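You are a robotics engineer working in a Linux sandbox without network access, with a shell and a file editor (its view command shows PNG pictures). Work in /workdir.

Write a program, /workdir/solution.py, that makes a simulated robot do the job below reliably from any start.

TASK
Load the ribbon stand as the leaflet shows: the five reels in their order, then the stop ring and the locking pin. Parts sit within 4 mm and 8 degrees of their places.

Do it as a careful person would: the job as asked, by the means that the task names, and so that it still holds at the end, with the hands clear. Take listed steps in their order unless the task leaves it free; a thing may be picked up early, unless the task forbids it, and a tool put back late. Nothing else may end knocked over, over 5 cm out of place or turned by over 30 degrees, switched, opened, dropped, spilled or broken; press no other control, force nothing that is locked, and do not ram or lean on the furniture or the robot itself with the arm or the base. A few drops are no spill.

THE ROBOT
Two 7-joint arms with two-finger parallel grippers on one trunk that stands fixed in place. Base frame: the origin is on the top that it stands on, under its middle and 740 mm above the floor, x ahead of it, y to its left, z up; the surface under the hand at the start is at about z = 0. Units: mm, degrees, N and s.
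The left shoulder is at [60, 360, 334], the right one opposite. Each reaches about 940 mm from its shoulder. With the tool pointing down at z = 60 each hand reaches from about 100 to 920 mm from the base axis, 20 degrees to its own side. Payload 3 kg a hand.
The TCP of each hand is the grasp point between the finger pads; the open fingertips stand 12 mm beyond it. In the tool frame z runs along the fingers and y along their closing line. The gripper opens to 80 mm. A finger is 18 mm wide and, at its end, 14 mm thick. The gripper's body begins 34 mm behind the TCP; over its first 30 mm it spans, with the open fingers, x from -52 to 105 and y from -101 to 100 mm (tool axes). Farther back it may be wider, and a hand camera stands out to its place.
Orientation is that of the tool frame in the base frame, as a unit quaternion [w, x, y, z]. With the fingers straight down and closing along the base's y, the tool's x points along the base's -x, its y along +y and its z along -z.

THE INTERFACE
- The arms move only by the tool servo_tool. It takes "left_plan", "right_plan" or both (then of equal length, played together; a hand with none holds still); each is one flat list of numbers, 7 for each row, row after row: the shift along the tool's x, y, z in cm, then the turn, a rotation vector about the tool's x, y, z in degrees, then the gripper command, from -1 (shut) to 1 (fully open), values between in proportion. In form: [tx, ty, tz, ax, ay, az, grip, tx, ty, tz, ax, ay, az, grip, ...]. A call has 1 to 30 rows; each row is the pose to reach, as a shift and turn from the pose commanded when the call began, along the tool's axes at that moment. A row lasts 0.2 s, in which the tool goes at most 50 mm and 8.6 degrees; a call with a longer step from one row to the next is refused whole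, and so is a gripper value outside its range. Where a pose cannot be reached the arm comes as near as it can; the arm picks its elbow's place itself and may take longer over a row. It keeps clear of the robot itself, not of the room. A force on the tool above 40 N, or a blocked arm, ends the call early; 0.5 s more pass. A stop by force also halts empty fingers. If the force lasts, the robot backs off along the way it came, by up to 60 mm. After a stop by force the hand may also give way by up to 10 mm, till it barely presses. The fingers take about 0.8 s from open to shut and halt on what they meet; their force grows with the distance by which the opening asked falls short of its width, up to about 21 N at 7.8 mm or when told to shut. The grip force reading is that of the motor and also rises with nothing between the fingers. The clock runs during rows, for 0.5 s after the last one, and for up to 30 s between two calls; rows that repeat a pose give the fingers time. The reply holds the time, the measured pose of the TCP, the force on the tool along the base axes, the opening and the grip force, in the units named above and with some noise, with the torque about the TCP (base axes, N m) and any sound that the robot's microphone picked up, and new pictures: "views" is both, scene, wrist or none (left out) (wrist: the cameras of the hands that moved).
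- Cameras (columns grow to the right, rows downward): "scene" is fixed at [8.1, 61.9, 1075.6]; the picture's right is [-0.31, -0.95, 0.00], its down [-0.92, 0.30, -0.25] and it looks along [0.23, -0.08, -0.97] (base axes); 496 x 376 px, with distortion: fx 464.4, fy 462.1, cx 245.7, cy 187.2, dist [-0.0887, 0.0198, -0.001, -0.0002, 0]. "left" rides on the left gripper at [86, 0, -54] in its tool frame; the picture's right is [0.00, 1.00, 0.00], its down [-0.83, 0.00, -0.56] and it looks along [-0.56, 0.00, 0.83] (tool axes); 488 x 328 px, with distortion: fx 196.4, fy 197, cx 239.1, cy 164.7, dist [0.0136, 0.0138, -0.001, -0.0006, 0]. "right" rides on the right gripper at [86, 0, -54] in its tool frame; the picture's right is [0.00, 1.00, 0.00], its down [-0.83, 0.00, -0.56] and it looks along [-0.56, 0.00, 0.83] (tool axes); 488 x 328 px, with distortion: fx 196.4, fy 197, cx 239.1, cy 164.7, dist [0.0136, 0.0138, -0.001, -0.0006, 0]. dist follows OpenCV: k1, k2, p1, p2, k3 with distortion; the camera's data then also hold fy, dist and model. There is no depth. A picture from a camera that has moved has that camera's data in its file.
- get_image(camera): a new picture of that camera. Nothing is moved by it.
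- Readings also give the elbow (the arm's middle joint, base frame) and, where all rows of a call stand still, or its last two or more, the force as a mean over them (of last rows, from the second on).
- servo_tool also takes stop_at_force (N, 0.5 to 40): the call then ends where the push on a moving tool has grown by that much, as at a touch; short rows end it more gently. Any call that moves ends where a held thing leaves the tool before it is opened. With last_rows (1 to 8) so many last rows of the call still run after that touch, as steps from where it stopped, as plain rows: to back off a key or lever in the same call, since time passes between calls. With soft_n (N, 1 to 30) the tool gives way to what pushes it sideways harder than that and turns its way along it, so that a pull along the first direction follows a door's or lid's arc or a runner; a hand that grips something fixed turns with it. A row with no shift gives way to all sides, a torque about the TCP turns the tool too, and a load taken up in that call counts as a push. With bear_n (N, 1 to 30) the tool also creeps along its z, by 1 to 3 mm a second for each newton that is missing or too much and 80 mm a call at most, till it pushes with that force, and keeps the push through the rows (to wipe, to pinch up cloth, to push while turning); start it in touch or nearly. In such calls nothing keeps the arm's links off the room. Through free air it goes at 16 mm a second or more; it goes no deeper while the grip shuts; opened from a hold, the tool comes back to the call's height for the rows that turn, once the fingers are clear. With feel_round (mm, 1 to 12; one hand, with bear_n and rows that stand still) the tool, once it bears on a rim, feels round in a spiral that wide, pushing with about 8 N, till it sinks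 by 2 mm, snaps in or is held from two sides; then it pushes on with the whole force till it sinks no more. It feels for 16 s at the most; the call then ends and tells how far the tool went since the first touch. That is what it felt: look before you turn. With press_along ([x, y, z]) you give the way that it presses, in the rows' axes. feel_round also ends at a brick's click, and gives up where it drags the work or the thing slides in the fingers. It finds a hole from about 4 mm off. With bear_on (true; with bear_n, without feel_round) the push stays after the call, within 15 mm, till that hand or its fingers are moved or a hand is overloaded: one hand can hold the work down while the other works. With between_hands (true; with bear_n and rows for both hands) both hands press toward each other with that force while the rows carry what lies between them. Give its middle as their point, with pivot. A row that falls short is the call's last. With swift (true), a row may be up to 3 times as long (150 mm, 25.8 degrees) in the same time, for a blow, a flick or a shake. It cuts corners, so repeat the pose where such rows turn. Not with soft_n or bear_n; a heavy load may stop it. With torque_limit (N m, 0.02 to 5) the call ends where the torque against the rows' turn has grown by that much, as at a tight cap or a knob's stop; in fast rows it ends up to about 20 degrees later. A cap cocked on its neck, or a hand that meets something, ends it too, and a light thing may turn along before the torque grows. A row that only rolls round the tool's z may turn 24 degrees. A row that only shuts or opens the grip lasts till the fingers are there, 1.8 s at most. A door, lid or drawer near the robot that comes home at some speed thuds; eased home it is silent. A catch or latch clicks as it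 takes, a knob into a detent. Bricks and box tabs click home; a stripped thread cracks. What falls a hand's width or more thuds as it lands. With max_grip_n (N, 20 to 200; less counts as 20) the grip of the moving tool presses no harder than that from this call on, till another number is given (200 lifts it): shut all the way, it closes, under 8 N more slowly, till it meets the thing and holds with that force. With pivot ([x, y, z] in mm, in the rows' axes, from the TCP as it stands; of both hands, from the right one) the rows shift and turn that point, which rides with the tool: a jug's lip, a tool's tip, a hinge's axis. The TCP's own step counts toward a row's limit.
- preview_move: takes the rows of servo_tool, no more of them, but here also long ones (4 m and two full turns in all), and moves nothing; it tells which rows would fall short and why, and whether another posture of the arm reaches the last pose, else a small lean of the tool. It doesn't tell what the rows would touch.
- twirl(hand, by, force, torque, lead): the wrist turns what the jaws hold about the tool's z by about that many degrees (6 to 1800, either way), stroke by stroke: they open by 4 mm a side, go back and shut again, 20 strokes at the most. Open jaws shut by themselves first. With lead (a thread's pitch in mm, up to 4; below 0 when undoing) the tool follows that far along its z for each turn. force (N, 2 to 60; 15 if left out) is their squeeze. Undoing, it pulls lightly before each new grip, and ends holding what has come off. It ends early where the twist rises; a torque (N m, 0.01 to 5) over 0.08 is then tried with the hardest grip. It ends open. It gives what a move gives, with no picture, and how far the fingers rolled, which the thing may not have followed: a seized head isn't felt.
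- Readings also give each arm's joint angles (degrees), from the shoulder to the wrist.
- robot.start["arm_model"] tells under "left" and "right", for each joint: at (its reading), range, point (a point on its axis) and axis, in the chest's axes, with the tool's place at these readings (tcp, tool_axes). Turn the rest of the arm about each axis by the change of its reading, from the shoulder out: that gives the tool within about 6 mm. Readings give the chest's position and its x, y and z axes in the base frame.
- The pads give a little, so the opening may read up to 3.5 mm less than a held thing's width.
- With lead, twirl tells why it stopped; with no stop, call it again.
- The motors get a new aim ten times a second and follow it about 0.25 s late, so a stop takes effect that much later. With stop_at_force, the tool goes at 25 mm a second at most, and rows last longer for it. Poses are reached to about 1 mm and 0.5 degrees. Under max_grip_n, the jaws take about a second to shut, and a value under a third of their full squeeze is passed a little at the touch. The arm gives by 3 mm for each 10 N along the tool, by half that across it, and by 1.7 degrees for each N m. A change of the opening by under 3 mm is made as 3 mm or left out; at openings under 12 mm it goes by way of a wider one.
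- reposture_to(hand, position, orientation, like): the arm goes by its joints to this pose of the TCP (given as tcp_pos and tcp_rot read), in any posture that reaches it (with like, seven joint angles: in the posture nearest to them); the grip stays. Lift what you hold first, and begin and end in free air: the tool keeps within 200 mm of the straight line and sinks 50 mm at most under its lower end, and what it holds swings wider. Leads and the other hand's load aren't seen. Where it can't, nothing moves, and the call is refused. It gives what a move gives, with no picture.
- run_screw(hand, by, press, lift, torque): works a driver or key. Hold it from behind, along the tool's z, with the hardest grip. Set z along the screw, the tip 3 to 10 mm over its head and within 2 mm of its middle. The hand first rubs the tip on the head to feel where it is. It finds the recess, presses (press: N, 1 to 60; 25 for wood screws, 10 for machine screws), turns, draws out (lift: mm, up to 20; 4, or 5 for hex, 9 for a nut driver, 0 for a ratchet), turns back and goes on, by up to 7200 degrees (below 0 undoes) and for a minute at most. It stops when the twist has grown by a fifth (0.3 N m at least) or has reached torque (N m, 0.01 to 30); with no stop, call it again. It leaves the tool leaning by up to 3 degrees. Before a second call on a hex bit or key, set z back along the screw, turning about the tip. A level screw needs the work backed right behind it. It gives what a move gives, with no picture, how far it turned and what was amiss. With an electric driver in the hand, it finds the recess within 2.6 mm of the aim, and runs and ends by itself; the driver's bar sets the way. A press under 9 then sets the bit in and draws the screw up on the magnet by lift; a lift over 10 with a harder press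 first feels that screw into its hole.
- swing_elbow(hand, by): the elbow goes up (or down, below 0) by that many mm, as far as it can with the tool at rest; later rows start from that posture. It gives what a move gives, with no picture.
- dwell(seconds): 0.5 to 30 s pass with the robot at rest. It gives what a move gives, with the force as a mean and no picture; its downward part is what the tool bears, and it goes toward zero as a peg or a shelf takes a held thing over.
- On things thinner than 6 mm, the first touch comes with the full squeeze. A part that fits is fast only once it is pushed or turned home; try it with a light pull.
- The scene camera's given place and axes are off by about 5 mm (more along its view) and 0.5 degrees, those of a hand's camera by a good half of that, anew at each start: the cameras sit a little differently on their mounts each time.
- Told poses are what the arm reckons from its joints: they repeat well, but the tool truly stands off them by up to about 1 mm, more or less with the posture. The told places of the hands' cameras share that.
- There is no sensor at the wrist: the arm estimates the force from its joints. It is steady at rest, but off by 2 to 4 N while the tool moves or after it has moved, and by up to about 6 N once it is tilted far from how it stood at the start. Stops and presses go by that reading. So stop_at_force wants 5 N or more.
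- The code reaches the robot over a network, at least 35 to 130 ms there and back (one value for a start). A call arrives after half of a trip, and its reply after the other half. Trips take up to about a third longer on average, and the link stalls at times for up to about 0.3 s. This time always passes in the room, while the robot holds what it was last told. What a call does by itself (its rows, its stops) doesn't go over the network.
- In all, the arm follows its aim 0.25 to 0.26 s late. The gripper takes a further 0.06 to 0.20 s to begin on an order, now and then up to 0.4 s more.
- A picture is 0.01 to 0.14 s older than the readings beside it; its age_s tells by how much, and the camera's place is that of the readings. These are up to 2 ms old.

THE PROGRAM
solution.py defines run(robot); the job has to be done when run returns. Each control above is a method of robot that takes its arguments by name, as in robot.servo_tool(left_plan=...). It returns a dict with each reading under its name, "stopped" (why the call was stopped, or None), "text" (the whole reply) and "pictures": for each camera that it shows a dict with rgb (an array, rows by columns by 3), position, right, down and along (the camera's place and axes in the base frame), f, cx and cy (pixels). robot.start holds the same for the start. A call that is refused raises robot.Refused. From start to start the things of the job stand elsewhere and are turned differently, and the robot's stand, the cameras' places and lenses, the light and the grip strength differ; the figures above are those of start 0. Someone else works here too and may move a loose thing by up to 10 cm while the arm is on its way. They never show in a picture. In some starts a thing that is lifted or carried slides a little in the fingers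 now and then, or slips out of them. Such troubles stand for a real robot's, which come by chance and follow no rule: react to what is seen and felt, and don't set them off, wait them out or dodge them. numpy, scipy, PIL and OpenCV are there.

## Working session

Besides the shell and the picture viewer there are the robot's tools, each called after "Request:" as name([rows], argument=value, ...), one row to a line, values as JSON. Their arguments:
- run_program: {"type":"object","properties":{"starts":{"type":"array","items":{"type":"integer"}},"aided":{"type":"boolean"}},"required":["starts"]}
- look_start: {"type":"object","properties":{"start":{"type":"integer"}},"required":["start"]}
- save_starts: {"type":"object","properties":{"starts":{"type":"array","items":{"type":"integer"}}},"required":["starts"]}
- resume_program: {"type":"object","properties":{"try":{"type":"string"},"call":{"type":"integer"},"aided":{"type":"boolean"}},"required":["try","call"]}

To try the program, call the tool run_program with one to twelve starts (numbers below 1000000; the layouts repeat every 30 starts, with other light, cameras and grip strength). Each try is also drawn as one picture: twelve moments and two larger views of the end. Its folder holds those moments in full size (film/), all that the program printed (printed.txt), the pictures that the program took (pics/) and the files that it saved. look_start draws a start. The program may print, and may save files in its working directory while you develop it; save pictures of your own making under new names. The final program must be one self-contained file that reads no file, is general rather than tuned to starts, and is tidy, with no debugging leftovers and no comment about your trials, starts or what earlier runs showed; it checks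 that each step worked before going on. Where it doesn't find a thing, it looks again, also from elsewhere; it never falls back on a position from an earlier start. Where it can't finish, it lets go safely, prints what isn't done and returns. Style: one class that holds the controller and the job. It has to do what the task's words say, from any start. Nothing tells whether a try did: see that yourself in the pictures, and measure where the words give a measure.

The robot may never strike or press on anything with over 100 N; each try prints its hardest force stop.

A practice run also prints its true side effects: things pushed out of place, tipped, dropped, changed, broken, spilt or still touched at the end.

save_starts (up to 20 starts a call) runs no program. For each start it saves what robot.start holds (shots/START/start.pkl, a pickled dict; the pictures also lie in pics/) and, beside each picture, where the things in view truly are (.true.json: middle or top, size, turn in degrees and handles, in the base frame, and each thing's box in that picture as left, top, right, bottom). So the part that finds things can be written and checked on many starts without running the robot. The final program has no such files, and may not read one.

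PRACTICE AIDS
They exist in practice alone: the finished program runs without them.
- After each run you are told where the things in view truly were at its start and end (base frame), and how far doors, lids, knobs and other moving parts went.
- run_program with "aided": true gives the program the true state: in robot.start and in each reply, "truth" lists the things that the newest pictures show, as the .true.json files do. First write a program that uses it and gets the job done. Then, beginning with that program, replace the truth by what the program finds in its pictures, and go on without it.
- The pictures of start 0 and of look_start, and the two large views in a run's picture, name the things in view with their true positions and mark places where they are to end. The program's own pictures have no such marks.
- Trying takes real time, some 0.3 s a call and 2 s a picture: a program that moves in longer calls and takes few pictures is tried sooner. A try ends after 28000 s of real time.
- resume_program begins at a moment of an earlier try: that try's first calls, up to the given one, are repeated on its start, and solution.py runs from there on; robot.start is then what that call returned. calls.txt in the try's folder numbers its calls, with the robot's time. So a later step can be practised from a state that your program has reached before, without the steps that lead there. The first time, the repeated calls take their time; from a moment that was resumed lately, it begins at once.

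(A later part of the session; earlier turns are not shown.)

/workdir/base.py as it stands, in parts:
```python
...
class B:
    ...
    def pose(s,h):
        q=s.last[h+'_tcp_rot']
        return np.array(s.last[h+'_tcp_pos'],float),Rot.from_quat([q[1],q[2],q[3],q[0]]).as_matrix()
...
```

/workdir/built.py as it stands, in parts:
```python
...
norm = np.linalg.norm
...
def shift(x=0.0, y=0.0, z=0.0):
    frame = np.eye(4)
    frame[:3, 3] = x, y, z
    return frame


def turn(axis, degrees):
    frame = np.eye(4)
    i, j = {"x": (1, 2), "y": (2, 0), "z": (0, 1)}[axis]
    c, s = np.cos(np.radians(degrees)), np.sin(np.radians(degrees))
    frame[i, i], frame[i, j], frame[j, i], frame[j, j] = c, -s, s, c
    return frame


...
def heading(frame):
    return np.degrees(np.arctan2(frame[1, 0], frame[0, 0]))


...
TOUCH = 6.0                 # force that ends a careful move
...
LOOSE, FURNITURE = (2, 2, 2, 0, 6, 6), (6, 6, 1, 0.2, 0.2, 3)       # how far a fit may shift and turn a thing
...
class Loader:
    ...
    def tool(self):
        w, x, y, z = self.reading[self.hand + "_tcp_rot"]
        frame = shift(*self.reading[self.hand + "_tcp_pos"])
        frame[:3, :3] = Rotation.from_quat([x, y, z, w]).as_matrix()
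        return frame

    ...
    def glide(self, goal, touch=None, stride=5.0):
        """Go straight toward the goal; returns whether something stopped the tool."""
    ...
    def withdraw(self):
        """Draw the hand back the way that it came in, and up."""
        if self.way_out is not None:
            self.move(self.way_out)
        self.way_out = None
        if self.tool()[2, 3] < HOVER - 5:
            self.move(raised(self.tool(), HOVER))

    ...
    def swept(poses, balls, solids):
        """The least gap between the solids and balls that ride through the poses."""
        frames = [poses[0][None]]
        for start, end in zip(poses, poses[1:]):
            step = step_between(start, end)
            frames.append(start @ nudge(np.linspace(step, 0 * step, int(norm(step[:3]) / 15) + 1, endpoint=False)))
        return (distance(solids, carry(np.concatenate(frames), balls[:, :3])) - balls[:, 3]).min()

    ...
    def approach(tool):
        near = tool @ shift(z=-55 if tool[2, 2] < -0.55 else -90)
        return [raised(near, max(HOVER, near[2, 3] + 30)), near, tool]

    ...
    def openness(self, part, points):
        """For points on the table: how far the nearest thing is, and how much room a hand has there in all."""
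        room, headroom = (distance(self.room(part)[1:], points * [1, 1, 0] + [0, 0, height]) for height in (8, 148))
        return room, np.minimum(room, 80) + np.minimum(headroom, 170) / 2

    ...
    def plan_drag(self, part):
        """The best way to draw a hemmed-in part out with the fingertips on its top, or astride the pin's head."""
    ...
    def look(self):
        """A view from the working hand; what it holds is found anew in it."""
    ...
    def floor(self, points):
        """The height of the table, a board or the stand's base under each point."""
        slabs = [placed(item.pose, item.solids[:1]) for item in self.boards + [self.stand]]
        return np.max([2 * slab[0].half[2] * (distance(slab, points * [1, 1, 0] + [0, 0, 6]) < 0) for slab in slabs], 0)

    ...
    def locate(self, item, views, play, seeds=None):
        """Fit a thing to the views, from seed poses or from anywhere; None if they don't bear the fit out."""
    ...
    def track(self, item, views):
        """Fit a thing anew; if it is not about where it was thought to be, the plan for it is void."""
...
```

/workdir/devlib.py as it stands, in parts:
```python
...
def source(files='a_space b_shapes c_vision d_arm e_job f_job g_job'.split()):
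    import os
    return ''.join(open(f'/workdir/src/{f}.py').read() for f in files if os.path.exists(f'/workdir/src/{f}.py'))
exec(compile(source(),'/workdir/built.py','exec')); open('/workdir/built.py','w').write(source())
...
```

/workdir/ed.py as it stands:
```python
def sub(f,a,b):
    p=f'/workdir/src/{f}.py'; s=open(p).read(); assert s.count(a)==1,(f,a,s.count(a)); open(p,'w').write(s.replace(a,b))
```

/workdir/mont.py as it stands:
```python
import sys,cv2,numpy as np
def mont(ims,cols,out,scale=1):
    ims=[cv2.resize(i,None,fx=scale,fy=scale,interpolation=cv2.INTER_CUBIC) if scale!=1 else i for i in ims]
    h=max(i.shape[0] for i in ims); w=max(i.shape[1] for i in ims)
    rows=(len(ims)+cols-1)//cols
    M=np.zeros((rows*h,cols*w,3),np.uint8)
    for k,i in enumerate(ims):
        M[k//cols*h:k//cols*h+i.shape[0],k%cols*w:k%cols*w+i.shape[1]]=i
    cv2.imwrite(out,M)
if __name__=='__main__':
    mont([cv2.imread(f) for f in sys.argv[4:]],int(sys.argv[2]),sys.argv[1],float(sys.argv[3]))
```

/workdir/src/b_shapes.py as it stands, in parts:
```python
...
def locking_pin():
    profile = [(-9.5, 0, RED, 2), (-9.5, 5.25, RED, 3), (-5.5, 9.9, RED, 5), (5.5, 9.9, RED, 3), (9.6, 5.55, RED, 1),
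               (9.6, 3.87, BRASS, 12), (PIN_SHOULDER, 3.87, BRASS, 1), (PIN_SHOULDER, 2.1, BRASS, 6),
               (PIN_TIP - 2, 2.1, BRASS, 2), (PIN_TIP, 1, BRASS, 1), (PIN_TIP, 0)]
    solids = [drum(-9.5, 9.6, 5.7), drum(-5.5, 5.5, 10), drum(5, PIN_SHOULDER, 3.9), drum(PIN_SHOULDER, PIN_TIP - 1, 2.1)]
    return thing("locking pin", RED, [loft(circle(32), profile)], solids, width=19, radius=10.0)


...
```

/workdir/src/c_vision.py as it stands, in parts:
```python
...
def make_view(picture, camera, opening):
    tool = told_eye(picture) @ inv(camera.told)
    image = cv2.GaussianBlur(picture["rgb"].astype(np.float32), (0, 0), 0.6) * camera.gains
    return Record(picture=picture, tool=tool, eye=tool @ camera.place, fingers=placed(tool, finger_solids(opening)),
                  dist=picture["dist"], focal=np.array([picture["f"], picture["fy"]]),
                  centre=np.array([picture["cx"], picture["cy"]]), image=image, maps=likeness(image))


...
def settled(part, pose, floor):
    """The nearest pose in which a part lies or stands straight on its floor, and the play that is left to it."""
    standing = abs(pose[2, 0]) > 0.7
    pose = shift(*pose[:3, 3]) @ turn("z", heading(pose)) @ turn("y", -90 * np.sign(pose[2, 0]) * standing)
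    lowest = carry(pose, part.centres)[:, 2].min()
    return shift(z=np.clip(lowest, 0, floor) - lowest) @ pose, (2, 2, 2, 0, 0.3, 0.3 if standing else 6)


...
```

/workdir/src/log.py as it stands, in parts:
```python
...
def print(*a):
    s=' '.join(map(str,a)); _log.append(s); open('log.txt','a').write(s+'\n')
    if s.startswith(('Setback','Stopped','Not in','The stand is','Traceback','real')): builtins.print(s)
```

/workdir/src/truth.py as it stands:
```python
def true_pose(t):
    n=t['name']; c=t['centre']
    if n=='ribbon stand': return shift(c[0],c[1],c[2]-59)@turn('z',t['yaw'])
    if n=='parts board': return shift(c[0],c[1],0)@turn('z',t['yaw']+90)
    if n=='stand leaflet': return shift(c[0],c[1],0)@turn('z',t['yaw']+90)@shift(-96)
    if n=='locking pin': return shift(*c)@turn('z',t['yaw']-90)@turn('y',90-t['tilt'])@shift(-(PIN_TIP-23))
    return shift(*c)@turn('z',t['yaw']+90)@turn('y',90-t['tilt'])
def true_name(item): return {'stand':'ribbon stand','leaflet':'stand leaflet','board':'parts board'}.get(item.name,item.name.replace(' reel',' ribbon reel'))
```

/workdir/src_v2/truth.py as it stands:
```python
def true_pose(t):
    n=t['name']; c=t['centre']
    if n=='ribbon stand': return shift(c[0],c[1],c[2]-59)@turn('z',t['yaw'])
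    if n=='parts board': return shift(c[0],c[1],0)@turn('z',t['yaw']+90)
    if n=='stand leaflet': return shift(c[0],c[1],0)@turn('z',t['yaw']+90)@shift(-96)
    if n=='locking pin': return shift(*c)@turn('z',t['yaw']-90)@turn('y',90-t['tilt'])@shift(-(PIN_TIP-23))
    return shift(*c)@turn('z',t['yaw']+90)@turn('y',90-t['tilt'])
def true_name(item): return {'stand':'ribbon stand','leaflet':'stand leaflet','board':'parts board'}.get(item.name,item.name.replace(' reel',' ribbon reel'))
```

```bash
cd /workdir && python3 - <<'E'
from ed import sub
sub('f_job','''        trials = [settled(item, start, self.floor(start[:3, 3])) for start in starts if play is LOOSE]
        trials += [(start, play) for start in starts]
''','''        resting = [settled(item, start, self.floor(start[:3, 3])) for start in starts if play is LOOSE]
        free = [(start, play) for start in starts]
        leaning = not anywhere and 0.17 < abs(seeds[0][2, 0]) < 0.97
        trials = free + resting if leaning else resting + free      # the earlier ones are preferred
''')
sub('g_job','''        """Draw a part along with the fingertips, from where they first touch it."""
''','''        """Draw a part along with the fingertips, and see where it comes to rest."""
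''')
sub('g_job','''        start, press = self.tool(), shift(z=0.5 if part is self.pin else -1.0)
        self.glide(plan.grip.pull @ press @ start, TOUCH + 4, stride=2)
        part.pose = shift(*(self.tool() - start)[:2, 3]) @ part.pose
        self.way_out = self.approach(self.tool())[1]
        self.withdraw()
''','''        if part is not self.pin:
            self.glide(shift(z=-1.5) @ self.tool())
        self.glide(plan.grip.pull @ self.tool(), TOUCH + 4, stride=2)
        self.way_out = self.approach(self.tool())[1]
        self.withdraw()
        before, part.pose = part.pose, self.locate(part, [self.look()], LOOSE)
        if part.pose is not None and norm((part.pose - before)[:3, 3]) < 8:
            raise RuntimeError(f"the {part.name} did not come along with the fingertips")
''')
sub('g_job','''        drag = self.plan_drag(part) if plan.cost > 12 else Record(cost=np.inf)
''','''        hemmed_in = min(plan.cost, detour.cost) > 12 + 2 * self.setbacks
        drag = self.plan_drag(part) if hemmed_in else Record(cost=np.inf)
''')
sub('e_job','''        for way, length in itertools.product(heading(start) + np.arange(0, 360, 15), (40, 65, 90)):
            pull = shift(*turn("z", way)[:3, 0] * length)
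            gain = self.openness(part, (pull @ start)[:3, 3])[1] - before - length / 8
            if gain > 0 and self.swept([start, pull @ start], balls, solids) > gap - 1:
                yield gain, way, pull
''','''        rolls = abs(start[2, 0]) < 0.7      # then it follows only straight across or along its axis, and not far
        turns, lengths = (range(0, 360, 90), (40,)) if rolls else (range(0, 360, 15), (40, 65, 90))
        for way, length in itertools.product(heading(start) + np.array(turns), lengths):
            pull = shift(*turn("z", way)[:3, 0] * length)
            gain = self.openness(part, (pull @ start)[:3, 3])[1] - before - length / 8
            if gain > 0 and self.swept([start, pull @ start], balls, solids) > gap - 1:
                yield gain, way, pull
''')
E
sed -i "s#open(f'/workdir/src/{f}.py').read() for f in files if os.path.exists(f'/workdir/src/{f}.py'))#open(f'/workdir/'+os.environ.get('SRC','src')+f'/{f}.py').read() for f in files)#" devlib.py
cat > u9.py <<'E'
# replay the close-in tracking of every pick
from devlib import *
import re
np.set_printoptions(suppress=True,linewidth=190,precision=1)
res=[]
for path in sorted(glob.glob('runs/027_*')+glob.glob('runs/031_*')):
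    st,C=pickle.load(open(path+'/calls.pkl','rb')); S=pickle.load(open(path+'/states.pkl','rb')); log=open(path+'/log.txt').read()
    heads=re.findall(r'^\[(\d+)\] t\d+ (.*)',log,re.M)
    for (a,l),(b,_) in zip(heads,heads[1:]):
        m=re.match('(pick|drag) (.*) (left|right)',l); a,b=int(a),int(b)
        if not m or a not in S or ('start98' in path and a>100): continue
        L=Loader(Record(start=st)); vars(L).update(S[a]); L.hand=m.group(3); p=[p for p in L.parts if p.name==m.group(2)][0]
        if p is L.pin: pose=p.pose; vars(p).update(vars(locking_pin())); p.pose=pose
        views=[]; last=None; out=[]
        for n,k,r in C[a:b]:
            if isinstance(r,str): continue
            if n!='get_image': last=r; continue
            if last is None or len(views)==3: continue
            views.append(make_view(r['pictures'][L.hand],L.cameras[L.hand],last[L.hand+'_gripper_width'])); t=[t for t in r['truth'] if t['name']==true_name(p)]
            try: L.track(p,views); msg=''
            except RuntimeError as e: msg=str(e)[-12:]
            if not t: continue
            t=t[0]; c=(p.pose@shift(13.5*(p is L.pin)))[:3,3]; tilt=np.degrees(np.arccos(np.clip(-p.pose[2,0],-1,1))); dt=abs(tilt-t['tilt']) if p is L.pin else min(abs(tilt-t['tilt']),abs(180-tilt-t['tilt']))
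            out.append((norm(c-t['centre']),dt,L.last[0],(c-t['centre'])[2],msg))
        if out and (max(o[0] for o in out)>5 or max(o[1] for o in out)>8 or any(o[4] for o in out)): print(path[5:],a,p.name,['%.1f %.0fdeg s%.2f z%.1f %s'%o for o in out])
        if len(out)==3: res.append((p.name,*out[-1][:4]))
for n in sorted({r[0] for r in res}):
    R=np.array([r[1:] for r in res if r[0]==n]); print(n,len(R),'err',np.percentile(R[:,0],[50,90,100]),'deg',np.percentile(R[:,1],[50,90,100]),'share',np.percentile(R[:,2],[0,50]).round(2).tolist(),'z %.2f %.2f'%(R[:,3].mean(),R[:,3].std()))
E
export OMP_NUM_THREADS=1 OPENBLAS_NUM_THREADS=1; (SRC=src_bak31 python3 u9.py > f1.txt 2>&1 & python3 u9.py > f2.txt 2>&1; wait); cat f1.txt; echo; cat f2.txt
```

```text
027_start82 279 locking pin ['1.0 0deg s0.84 z-0.4 in has moved']
027_start90 229 locking pin ['0.6 0deg s0.70 z-0.4 in has moved']
027_start90 245 locking pin ['0.6 0deg s0.81 z-0.4 in has moved']
031_start107 226 stop ring ['1.1 0deg s0.93 z0.6 ng has moved']
031_start107 306 stop ring ['2.9 18deg s0.99 z-2.2 where it was']
031_start107 366 locking pin ['1.7 12deg s0.82 z1.6 in has moved']
031_start109 243 locking pin ['2.5 0deg s0.86 z-0.4 in has moved']
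031_start109 261 locking pin ['2.4 0deg s0.90 z-0.4 in has moved']
031_start111 259 locking pin ['4.1 14deg s0.89 z3.6 in has moved']
031_start111 262 locking pin ['19.7 57deg s0.78 z9.5 in has moved', '27.4 64deg s0.48 z10.9 ', '17.5 64deg s0.51 z12.7 in has moved']
031_start111 274 locking pin ['11.6 66deg s0.47 z11.1 in has moved']
031_start111 281 locking pin ['20.4 90deg s0.66 z13.0 ', '24.8 90deg s0.49 z13.0 ', '1.7 3deg s0.93 z1.3 in has moved']
031_start111 309 locking pin ['2.0 0deg s0.88 z-0.4 in has moved']
031_start112 260 locking pin ['6.6 22deg s0.77 z-5.5 in has moved']
031_start112 273 locking pin ['6.4 22deg s0.76 z-5.3 in has moved']
031_start112 279 locking pin ['6.5 22deg s0.83 z-4.9 ', '4.4 22deg s0.72 z-3.3 ', '1.2 2deg s0.79 z0.9 in has moved']
031_start112 291 locking pin ['3.5 10deg s0.90 z2.5 in has moved']
031_start112 297 locking pin ['7.7 25deg s0.84 z-6.5 in has moved']
031_start120 228 locking pin ['1.0 0deg s0.75 z-0.4 in has moved']
031_start120 243 locking pin ['0.9 0deg s0.99 z-0.4 in has moved']
031_start94 237 locking pin ['4.3 14deg s0.91 z4.1 in has moved']
031_start94 241 locking pin ['0.6 0deg s0.83 z-0.4 in has moved']
031_start97 269 locking pin ['0.7 0deg s0.88 z-0.4 in has moved']
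031_start98 41 red reel ['1.2 0deg s1.00 z0.9 ', '1.6 0deg s1.00 z1.5 ', '132.6 63deg s0.50 z3.3 el has moved']
031_start98 55 red reel ['2.0 0deg s1.00 z1.3 el has moved']
031_start98 70 red reel ['2.0 0deg s0.97 z0.9 el has moved']
031_start98 86 red reel ['2.0 0deg s1.00 z1.2 el has moved']
031_start98 89 red reel ['1.8 0deg s0.99 z1.1 ', '1.5 0deg s0.99 z0.8 ', '1.5 0deg s0.31 z0.8 where it was']
blue reel 32 err [0.9 1.4 1.9] deg [0.3 0.5 0.5] share [0.62, 0.88] z 0.31 0.61
gold reel 23 err [1.1 1.7 2.1] deg [0.4 0.5 0.7] share [0.83, 0.89] z 0.15 0.49
green reel 22 err [0.9 1.5 1.7] deg [0.3 0.4 0.5] share [0.8, 0.86] z 0.14 0.42
locking pin 49 err [ 1.7  3.2 17.5] deg [ 0.   0.5 63.8] share [0.51, 0.83] z 1.29 1.98
pink reel 22 err [0.9 1.6 1.9] deg [0.4 0.5 0.6] share [0.83, 0.89] z 0.09 0.46
red reel 29 err [  0.9   1.8 132.6] deg [ 0.2  0.4 62.7] share [0.31, 0.88] z 0.42 0.76
stop ring 26 err [1.1 1.7 2. ] deg [0.1 0.1 0.2] share [0.8, 0.89] z 0.39 0.42

027_start77 246 locking pin ['2.8 9deg s0.85 z-1.8 ']
027_start82 279 locking pin ['0.8 0deg s0.87 z-0.2 in has moved']
027_start83 285 locking pin ['2.2 0deg s0.76 z0.3 ', '2.9 13deg s0.95 z-0.7 in has moved', '1.5 0deg s0.91 z-0.2 in has moved']
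027_start89 59 red reel ['1.7 1deg s0.85 z1.0 el has moved', '1.6 0deg s0.85 z1.3 ', '1.0 0deg s0.86 z0.7 ']
027_start90 229 locking pin ['0.5 0deg s0.76 z-0.2 in has moved']
027_start90 245 locking pin ['0.7 0deg s0.78 z-0.2 in has moved']
031_start107 226 stop ring ['1.2 0deg s0.91 z0.0 ng has moved']
031_start107 306 stop ring ['3.5 6deg s1.00 z-3.1 ng has moved']
031_start109 231 locking pin ['0.9 0deg s0.83 z0.3 in has moved', '1.6 0deg s0.85 z1.1 ', '1.5 0deg s0.79 z1.0 ']
031_start109 243 locking pin ['2.4 0deg s0.82 z-0.2 in has moved']
031_start109 261 locking pin ['2.3 0deg s0.92 z-0.2 in has moved']
031_start111 237 locking pin ['0.8 0deg s0.81 z-0.1 in has moved', '0.7 0deg s0.83 z0.6 ']
031_start111 259 locking pin ['1.8 0deg s0.84 z-0.2 in has moved']
031_start111 262 locking pin ['27.2 71deg s0.44 z11.9 in has moved', '29.5 61deg s0.53 z10.4 in has moved', '21.1 23deg s0.60 z6.1 in has moved']
031_start111 274 locking pin ['1.7 0deg s0.81 z-0.2 in has moved']
031_start111 281 locking pin ['20.5 90deg s0.61 z13.0 ', '18.9 57deg s0.69 z9.6 in has moved', '19.2 51deg s0.50 z8.2 ']
031_start111 309 locking pin ['1.5 0deg s0.90 z-0.2 in has moved']
031_start112 279 locking pin ['6.7 22deg s0.85 z-5.1 ', '1.8 7deg s0.73 z0.0 in has moved', '1.6 0deg s0.77 z0.6 ']
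031_start112 291 locking pin ['2.8 7deg s0.92 z1.6 in has moved']
031_start112 297 locking pin ['2.3 8deg s0.87 z1.4 ']
031_start120 228 locking pin ['1.0 0deg s0.74 z-0.1 in has moved']
031_start120 243 locking pin ['0.7 0deg s0.94 z-0.2 in has moved']
031_start94 237 locking pin ['1.7 0deg s0.89 z-0.2 in has moved']
031_start94 241 locking pin ['0.5 0deg s0.81 z-0.2 in has moved']
031_start97 269 locking pin ['0.5 0deg s0.87 z-0.2 in has moved']
031_start98 41 red reel ['1.2 0deg s1.00 z0.9 ', '1.7 0deg s1.00 z1.5 ', '132.5 63deg s0.50 z3.3 el has moved']
031_start98 55 red reel ['2.0 0deg s1.00 z1.3 el has moved']
031_start98 70 red reel ['1.9 0deg s0.98 z0.8 el has moved']
031_start98 86 red reel ['2.0 0deg s1.00 z1.2 el has moved']
031_start98 89 red reel ['1.8 0deg s0.99 z1.1 ', '1.5 0deg s0.99 z0.8 ', '1.5 0deg s0.34 z0.8 where it was']
blue reel 32 err [0.9 1.4 1.9] deg [0.3 0.5 0.5] share [0.64, 0.88] z 0.31 0.61
gold reel 23 err [1.1 1.7 2.1] deg [0.4 0.5 0.7] share [0.82, 0.89] z 0.15 0.49
green reel 22 err [0.9 1.5 1.7] deg [0.3 0.4 0.5] share [0.8, 0.86] z 0.14 0.42
locking pin 49 err [ 1.2  2.6 21.1] deg [ 0.1  0.4 50.6] share [0.5, 0.82] z 0.79 1.60
pink reel 22 err [0.9 1.6 1.9] deg [0.4 0.5 0.6] share [0.83, 0.89] z 0.09 0.46
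red reel 29 err [  0.9   1.8 132.5] deg [ 0.2  0.4 62.8] share [0.34, 0.88] z 0.42 0.76
stop ring 26 err [1.1 1.7 2. ] deg [0.1 0.1 0.2] share [0.81, 0.89] z 0.39 0.42
```

```bash
cd /workdir; ls; wc -l src/*; cat mk.py
```

```text
base.py
built.py
bundle.pkl
bundle.py
c1.py
c2.py
cams.pkl
colours.npy
d1.py
d2.py
d3.py
d4.py
d5.py
d6.py
devlib.py
ed.py
ex1.py
ex2.py
ex3.py
f1.txt
f2.txt
feas.py
g0.py
k0.py
lg.sh
m1.py
m2.py
m3.py
mc1.py
mc2.py
mc3.py
mc4.py
mc5.py
mk.py
mont.py
ortho.py
p1.py
p2.py
p3.py
p4.py
p5.py
p6.py
pics
q1.py
q2.py
q3.py
q4.py
q5.py
q6.py
q7.py
q8.py
r1.py
r2.py
r3.py
r4.py
r5.py
r6.py
r7.py
r8.py
resume.txt
runs
s1.py
s2.py
s3.py
s4.py
s5.py
s6.py
s7.py
s8.py
shots
solution.py
src
src_bak27
src_bak31
src_old
src_v2
start0
t1.py
t10.py
t2.py
t3.py
t4.py
t5.py
t6.py
t7.py
t8.py
t9.py
truth30.pkl
u1.py
u2.py
u3.py
u4.py
u5.py
u6.py
u7.py
u8.py
u9.py
v
  129 src/a_space.py
  131 src/b_shapes.py
  257 src/c_vision.py
  140 src/d_arm.py
  422 src/e_job.py
  172 src/f_job.py
  231 src/g_job.py
   61 src/log.py
   14 src/resume.py
   30 src/spy.py
    9 src/truth.py
   12 src/x1.py
   32 src/x2.py
   20 src/x3.py
   23 src/x4.py
   31 src/x5.py
   13 src/x6.py
 1727 total
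import sys,os
s=''.join(open(f'/workdir/src/{f}.py').read() for f in 'a_space b_shapes c_vision d_arm e_job f_job g_job'.split()+sys.argv[1:] if os.path.exists(f'/workdir/src/{f}.py'))
if not sys.argv[1:]: s=''.join(l for l in s.splitlines(True) if '# DEV' not in l)
compile(s,'solution','exec'); open('/workdir/solution.py','w').write(s); print(len(s.splitlines()),'lines')
```

```bash
cd /workdir; cat src/a_space.py src/b_shapes.py
```

```text
"""Load the ribbon stand: five reels in the leaflet's order, the stop ring, the locking pin.

The hand cameras find each thing by fitting a model of it to colours and edges. Grips and
arm postures are chosen against a model of the room. Units are mm, degrees and N.
"""
import itertools
from types import SimpleNamespace as Record

import cv2
import numpy as np
from scipy.spatial.transform import Rotation

inv = np.linalg.inv
norm = np.linalg.norm


# ---------------------------------------------------------------- frames and solids

def nudge(step):
    """The frame(s) for a shift and a rotation vector, six numbers each."""
    step = np.asarray(step, float)
    frame = np.zeros(step.shape[:-1] + (4, 4))
    spin = Rotation.from_rotvec(step[..., 3:].reshape(-1, 3), degrees=True)
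    frame[..., :3, :3] = spin.as_matrix().reshape(step.shape[:-1] + (3, 3))
    frame[..., :3, 3] = step[..., :3]
    frame[..., 3, 3] = 1
    return frame


def step_between(start, end):
    """The shift and rotation vector from start to end, in the axes of start."""
    frame = inv(start) @ end
    spin = Rotation.from_matrix(frame[..., :3, :3].reshape(-1, 3, 3)).as_rotvec(degrees=True)
    return np.concatenate([frame[..., :3, 3], spin.reshape(frame.shape[:-2] + (3,))], -1)


def shift(x=0.0, y=0.0, z=0.0):
    frame = np.eye(4)
    frame[:3, 3] = x, y, z
    return frame


def turn(axis, degrees):
    frame = np.eye(4)
    i, j = {"x": (1, 2), "y": (2, 0), "z": (0, 1)}[axis]
    c, s = np.cos(np.radians(degrees)), np.sin(np.radians(degrees))
    frame[i, i], frame[i, j], frame[j, i], frame[j, j] = c, -s, s, c
    return frame


def carry(frame, points):
    return points @ frame[..., :3, :3].swapaxes(-1, -2) + frame[..., None, :3, 3]


def heading(frame):
    return np.degrees(np.arctan2(frame[1, 0], frame[0, 0]))


def levelled(frame):
    """The frame rolled about its x until its y is level."""
    rise = np.degrees(np.arcsin(np.clip(frame[2, 0], -1, 1)))
    return shift(*frame[:3, 3]) @ turn("z", heading(frame)) @ turn("y", -rise)


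def grounded(frame):
    """The frame set flat on the table."""
    return shift(*frame[:2, 3]) @ turn("z", heading(frame))


def aimed(frame, axis):
    """The frame turned the shortest way until its x lies along the axis."""
    old, new = frame[:3, 0], np.divide(axis, norm(axis))
    normal = np.cross(old, new)
    angle = np.degrees(np.arctan2(norm(normal), old @ new))
    return frame @ nudge(np.r_[0, 0, 0, normal @ frame[:3, :3] * angle / max(norm(normal), 1e-9)])


def raised(frame, height):
    return shift(z=max(0.0, height - frame[2, 3])) @ frame


def box(low, high):
    low, high = np.array(low, float), np.array(high, float)
    return Record(frame=shift(*(low + high) / 2), half=(high - low) / 2, round=False)


def drum(start, end, radius):
    """A cylinder along x."""
    return Record(frame=shift((start + end) / 2), half=np.array([(end - start) / 2, radius, radius]), round=True)


def placed(frame, solids):
    return [Record(frame=frame @ s.frame, half=s.half, round=s.round) for s in solids]


def distance(solids, points):
    """Signed distance of each point from the nearest solid."""
    nearest = np.full(points.shape[:-1], np.inf)
    for solid in solids:
        x, y, z = np.moveaxis(np.abs((points - solid.frame[:3, 3]) @ solid.frame[:3, :3]), -1, 0)
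        if solid.round:
            over = np.stack([x - solid.half[0], np.hypot(y, z) - solid.half[1]])
        else:
            over = np.stack([x - solid.half[0], y - solid.half[1], z - solid.half[2]])
        outside = np.sqrt((np.maximum(over, 0) ** 2).sum(0))
        nearest = np.minimum(nearest, outside + np.minimum(over.max(0), 0))
    return nearest


def first_hit(solids, eye, rays, shrink=0.0):
    """How many ray lengths from the eye each ray meets a solid."""
    nearest = np.full(rays.shape[:-1], np.inf)
    for solid in solids:
        half = solid.half - shrink
        origin = (eye - solid.frame[:3, 3]) @ solid.frame[:3, :3]
        way = np.moveaxis(rays @ solid.frame[:3, :3], -1, 0) + 1e-9
        middle = [-o / w for o, w in zip(origin, way)]
        span = [h / np.abs(w) for h, w in zip(half, way)]
        if solid.round:
            square = way[1] ** 2 + way[2] ** 2
            mid = -(origin[1] * way[1] + origin[2] * way[2]) / square
            chord = mid ** 2 - (origin[1] ** 2 + origin[2] ** 2 - half[1] ** 2) / square
            middle[1:], span[1:] = [mid], [np.sign(chord) * np.sqrt(np.abs(chord))]
        enter = np.max(np.subtract(middle, span), 0)
        leave = np.min(np.add(middle, span), 0)
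        nearest = np.minimum(nearest, np.where((enter < leave) & (enter > 0), enter, np.inf))
    return nearest


# ---------------------------------------------------------------- the things

RED, GOLD, GREEN, PINK, BLUE, BROWN, BRASS, WOOD, PLY, BLACK, PAPER, WHITE, TABLE, UNSEEN = range(14)
SHADES = {      # hue and its play; least and greatest saturation; least and greatest brightness
    RED: (2, 12, 0.36, 2, 30, 300), GOLD: (43.5, 7.5, 0.44, 2, 55, 300), GREEN: (125, 45, 0.22, 2, 22, 300),
    PINK: (344, 14, 0.17, 0.7, 45, 300), BLUE: (212, 18, 0.18, 2, 30, 300), BROWN: (30, 6, 0.47, 2, 30, 300),
    BRASS: (55, 18, 0.36, 2, 30, 300), WOOD: (35, 6, 0.38, 0.68, 60, 300), PLY: (36, 10, 0.19, 0.4, 70, 300),
    BLACK: (0, 999, -1, 0.33, -50, 95), PAPER: (25, 45, -1, 0.16, 130, 300), WHITE: (0, 999, -1, 0.45, 45, 300),
    TABLE: (138, 32, 0.06, 0.24, 45, 300)}
REELS = {"red": (RED, 26), "gold": (GOLD, 20), "green": (GREEN, 26), "pink": (PINK, 20), "blue": (BLUE, 26)}
POST_FACE, ROD_TIP, CROSS_HOLE = -75.0, 79.2, 64.2      # along the stand, from its middle
ROD_HEIGHT, ROD_RADIUS, BORE = 95.15, 6.15, 6.33
PIN_SHOULDER, PIN_TIP = 25.1, 36.5                      # along the pin, from the middle of its head


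def circle(count=48):
    angles = np.arange(count) * 2 * np.pi / count
    return np.c_[np.cos(angles), np.sin(angles)]


def oblong(width, height, across, upward):
    corners = np.array([[1, -1], [1, 1], [-1, 1], [-1, -1], [1, -1]]) * [width / 2, height / 2]
    counts = (upward, across, upward, across)
    return np.concatenate([np.linspace(a, b, n, endpoint=False) for a, b, n in zip(corners, corners[1:], counts)])


def loft(section, profile, frame=np.eye(4)):
    """Sweep a section along x. A profile row is: x, scale, colour of the next band, its divisions."""
    bands = list(zip(profile, profile[1:]))
    rows = np.vstack([np.linspace(a[:2], b[:2], a[3], endpoint=False) for a, b in bands] + [profile[-1][:2]])
    along = np.broadcast_to(rows[:, None, :1], (len(rows), len(section), 1))
    here = carry(frame, np.concatenate([along, rows[:, None, 1:] * section], -1))
    there = np.roll(here, -1, 1)
    index = np.arange((len(rows) - 1) * len(section)).reshape(-1, len(section))
    return dict(
        centres=((here[:-1] + here[1:] + there[:-1] + there[1:]) / 4).reshape(-1, 3),
        areas=(np.cross(there[:-1] - here[1:], there[1:] - here[:-1]) / 2).reshape(-1, 3),
        colours=np.repeat([a[2] for a, _ in bands for _ in range(a[3])], len(section)),
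        edges=np.vstack([np.stack([here[1:-1], there[1:-1]], 2), np.stack([there[:-1], there[1:]], 2)]).reshape(-1, 2, 3),
        sides=np.vstack([np.stack([index[:-1], index[1:]], 2), np.stack([index, np.roll(index, -1, 1)], 2)]).reshape(-1, 2))


def thing(name, colour, meshes, solids, **facts):
    """A model: faces with outward area vectors, the edges between them, and evenly spread spots."""
    mesh = {key: np.concatenate([m[key] for m in meshes]) for key in meshes[0]}
    firsts = np.cumsum([0] + [len(m["centres"]) for m in meshes])
    mesh["sides"] = np.concatenate([m["sides"] + first for m, first in zip(meshes, firsts)])
    total = np.cumsum(norm(mesh["areas"], axis=1) * (mesh["colours"] != UNSEEN))
    spots = np.searchsorted(total, (np.arange(1, 301) * 0.618034) % 1 * total[-1])
    return Record(name=name, colour=colour, solids=solids, spots=spots, surface=total[-1],
                  pose=None, is_part="width" in facts, on_rod=False, home=False, **mesh, **facts)


def uncovered(item, frame, solids):
    """A model's mesh at this frame, without what the solids cover."""
    centres, areas = carry(frame, item.centres), item.areas @ frame[:3, :3].T
    bare = distance(solids, centres + 2 * areas / (norm(areas, axis=1, keepdims=True) + 1e-9)) > 0
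    kept = bare[item.sides].all(1)
    return dict(centres=centres, areas=areas, colours=np.where(bare, item.colours, UNSEEN),
                edges=carry(frame, item.edges[kept]), sides=item.sides[kept])


def joined(base, part, frame):
    """One model of a thing and a part that sits on it at this frame."""
    added = placed(frame, part.solids)
    whole = thing(base.name, base.colour, [uncovered(base, np.eye(4), added), uncovered(part, frame, base.solids)],
                  base.solids + added)
    whole.pose = base.pose
    return whole


def reel(name):
    colour, width = REELS[name]
    a, b, rim, label = width / 2 + 0.1, width / 2 - 1.55, 27.85, 23.8
    profile = [(a, BORE, UNSEEN, 1), (-a, BORE, WHITE, 2), (-a, 11.95, colour, 3), (-a, label, WHITE, 1), (-a, rim, WHITE, 1),
               (-b, rim, WHITE, 1), (-b, 26.3, colour, 6), (b, 26.3, WHITE, 1), (b, rim, WHITE, 1), (a, rim, WHITE, 1),
               (a, label, colour, 3), (a, 11.95, WHITE, 2), (a, BORE, UNSEEN, 1), (a - 0.01, BORE)]
    solids = [drum(-a, a, 26.4), drum(-a, -b, 28), drum(b, a, 28)]
    return thing(name + " reel", colour, [loft(circle(), profile)], solids, width=width, radius=28.0)


def stop_ring():
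    profile = [(6, BORE, UNSEEN, 1), (-6, BORE, BROWN, 4), (-6, 17, BROWN, 1), (-5, 17.9, BROWN, 4),
               (5, 17.9, BROWN, 1), (6, 17, BROWN, 4), (6, BORE, UNSEEN, 1), (5.99, BORE)]
    return thing("stop ring", BROWN, [loft(circle(), profile)], [drum(-6, 6, 18)], width=12, radius=18.0)


def locking_pin():
    profile = [(-9.5, 0, RED, 2), (-9.5, 5.25, RED, 3), (-5.5, 9.9, RED, 5), (5.5, 9.9, RED, 3), (9.6, 5.55, RED, 1),
               (9.6, 3.87, BRASS, 12), (PIN_SHOULDER, 3.87, BRASS, 1), (PIN_SHOULDER, 2.1, BRASS, 6),
               (PIN_TIP - 2, 2.1, BRASS, 2), (PIN_TIP, 1, BRASS, 1), (PIN_TIP, 0)]
    solids = [drum(-9.5, 9.6, 5.7), drum(-5.5, 5.5, 10), drum(5, PIN_SHOULDER, 3.9), drum(PIN_SHOULDER, PIN_TIP - 1, 2.1)]
    return thing("locking pin", RED, [loft(circle(32), profile)], solids, width=19, radius=10.0)


def ribbon_stand():
    base = loft(oblong(102.8, 12, 14, 1), [(-97.7, 0, BLACK, 3), (-97.7, 1, BLACK, 24), (97.7, 1, BLACK, 3), (97.7, 0)], shift(z=6))
    post = loft(oblong(42, 104, 8, 16), [(-94.4, 0, WOOD, 4), (-94.4, 1, WOOD, 4), (-76.2, 1, WOOD, 4), (-76.2, 0)], shift(z=64))
    rod = loft(circle(), [(POST_FACE + 3, ROD_RADIUS, WOOD, 50), (ROD_TIP - 4.3, ROD_RADIUS, WOOD, 3),
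                          (ROD_TIP, 3.6, WOOD, 1), (ROD_TIP, 0)], shift(z=ROD_HEIGHT))
    hole = loft(circle(24), [(0, 2.6, WOOD, 1), (0, 2.25, UNSEEN, 1), (0, 0)],
                shift(CROSS_HOLE, 0, ROD_HEIGHT + ROD_RADIUS - 0.2) @ turn("y", -90))
    solids = [box((-97.7, -51.5, 0), (97.7, 51.5, 12)), box((-94.4, -21, 0), (-76.2, 21, 116))]
    solids += placed(shift(z=ROD_HEIGHT), [drum(POST_FACE, ROD_TIP - 3, ROD_RADIUS)])
    return thing("stand", BLACK, [base, post, rod, hole], solids)


def parts_board():
    slab = loft(oblong(210, 280, 20, 26), [(0, 0, UNSEEN, 1), (0, 1, PLY, 1), (16, 1, PLY, 12), (16, 0)],
                turn("z", 90) @ turn("y", -90) @ turn("x", 90))
    return thing("board", PLY, [slab], [box((-140, -105, 0), (140, 105, 16))])


SHEET = turn("y", -55)      # in the leaflet's frame: x up the sheet from its lower edge, z out of it


def leaflet():
    sheet = loft(oblong(420, 322, 30, 24), [(-2, 1, UNSEEN, 1), (0, 1, PAPER, 12), (0, 0)], SHEET @ shift(161) @ turn("y", -90))
    solids = placed(SHEET, [box((0, -210, -30), (322, 210, 0))]) + [box((100, -210, 0), (190, 210, 135))]
    return thing("leaflet", PAPER, [sheet], solids)


def finger_pads(opening):
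    """The clear edges of the two black pads in the tool's frame, as a model whose every edge is a contour."""
    lines = [((8.83, 1.5, 9.5), (8.83, 8.3, 9.5), 4), ((8.83, 9.3, 8.2), (8.83, 9.41, -4.6), 8),
             ((6.9, 7.62, -6.21), (-5.5, 7.58, -6.21), 6), ((-7.11, 1.5, -6.21), (-7.11, 6.6, -6.21), 4)]
    chains = [np.linspace(start, end, count + 1) + [0, opening / 2, 0] for start, end, count in lines]
    edges = np.concatenate([np.stack([chain[:-1], chain[1:]], 1) * [1, side, 1] for chain in chains for side in (1, -1)])
    return Record(edges=edges, sides=np.tile([0, 1], (len(edges), 1)), centres=np.zeros((2, 3)),
                  areas=np.array([[1, 0, 0], [-1, 0, 0]]), colours=np.array([BLACK, BLACK]), solids=[])
```

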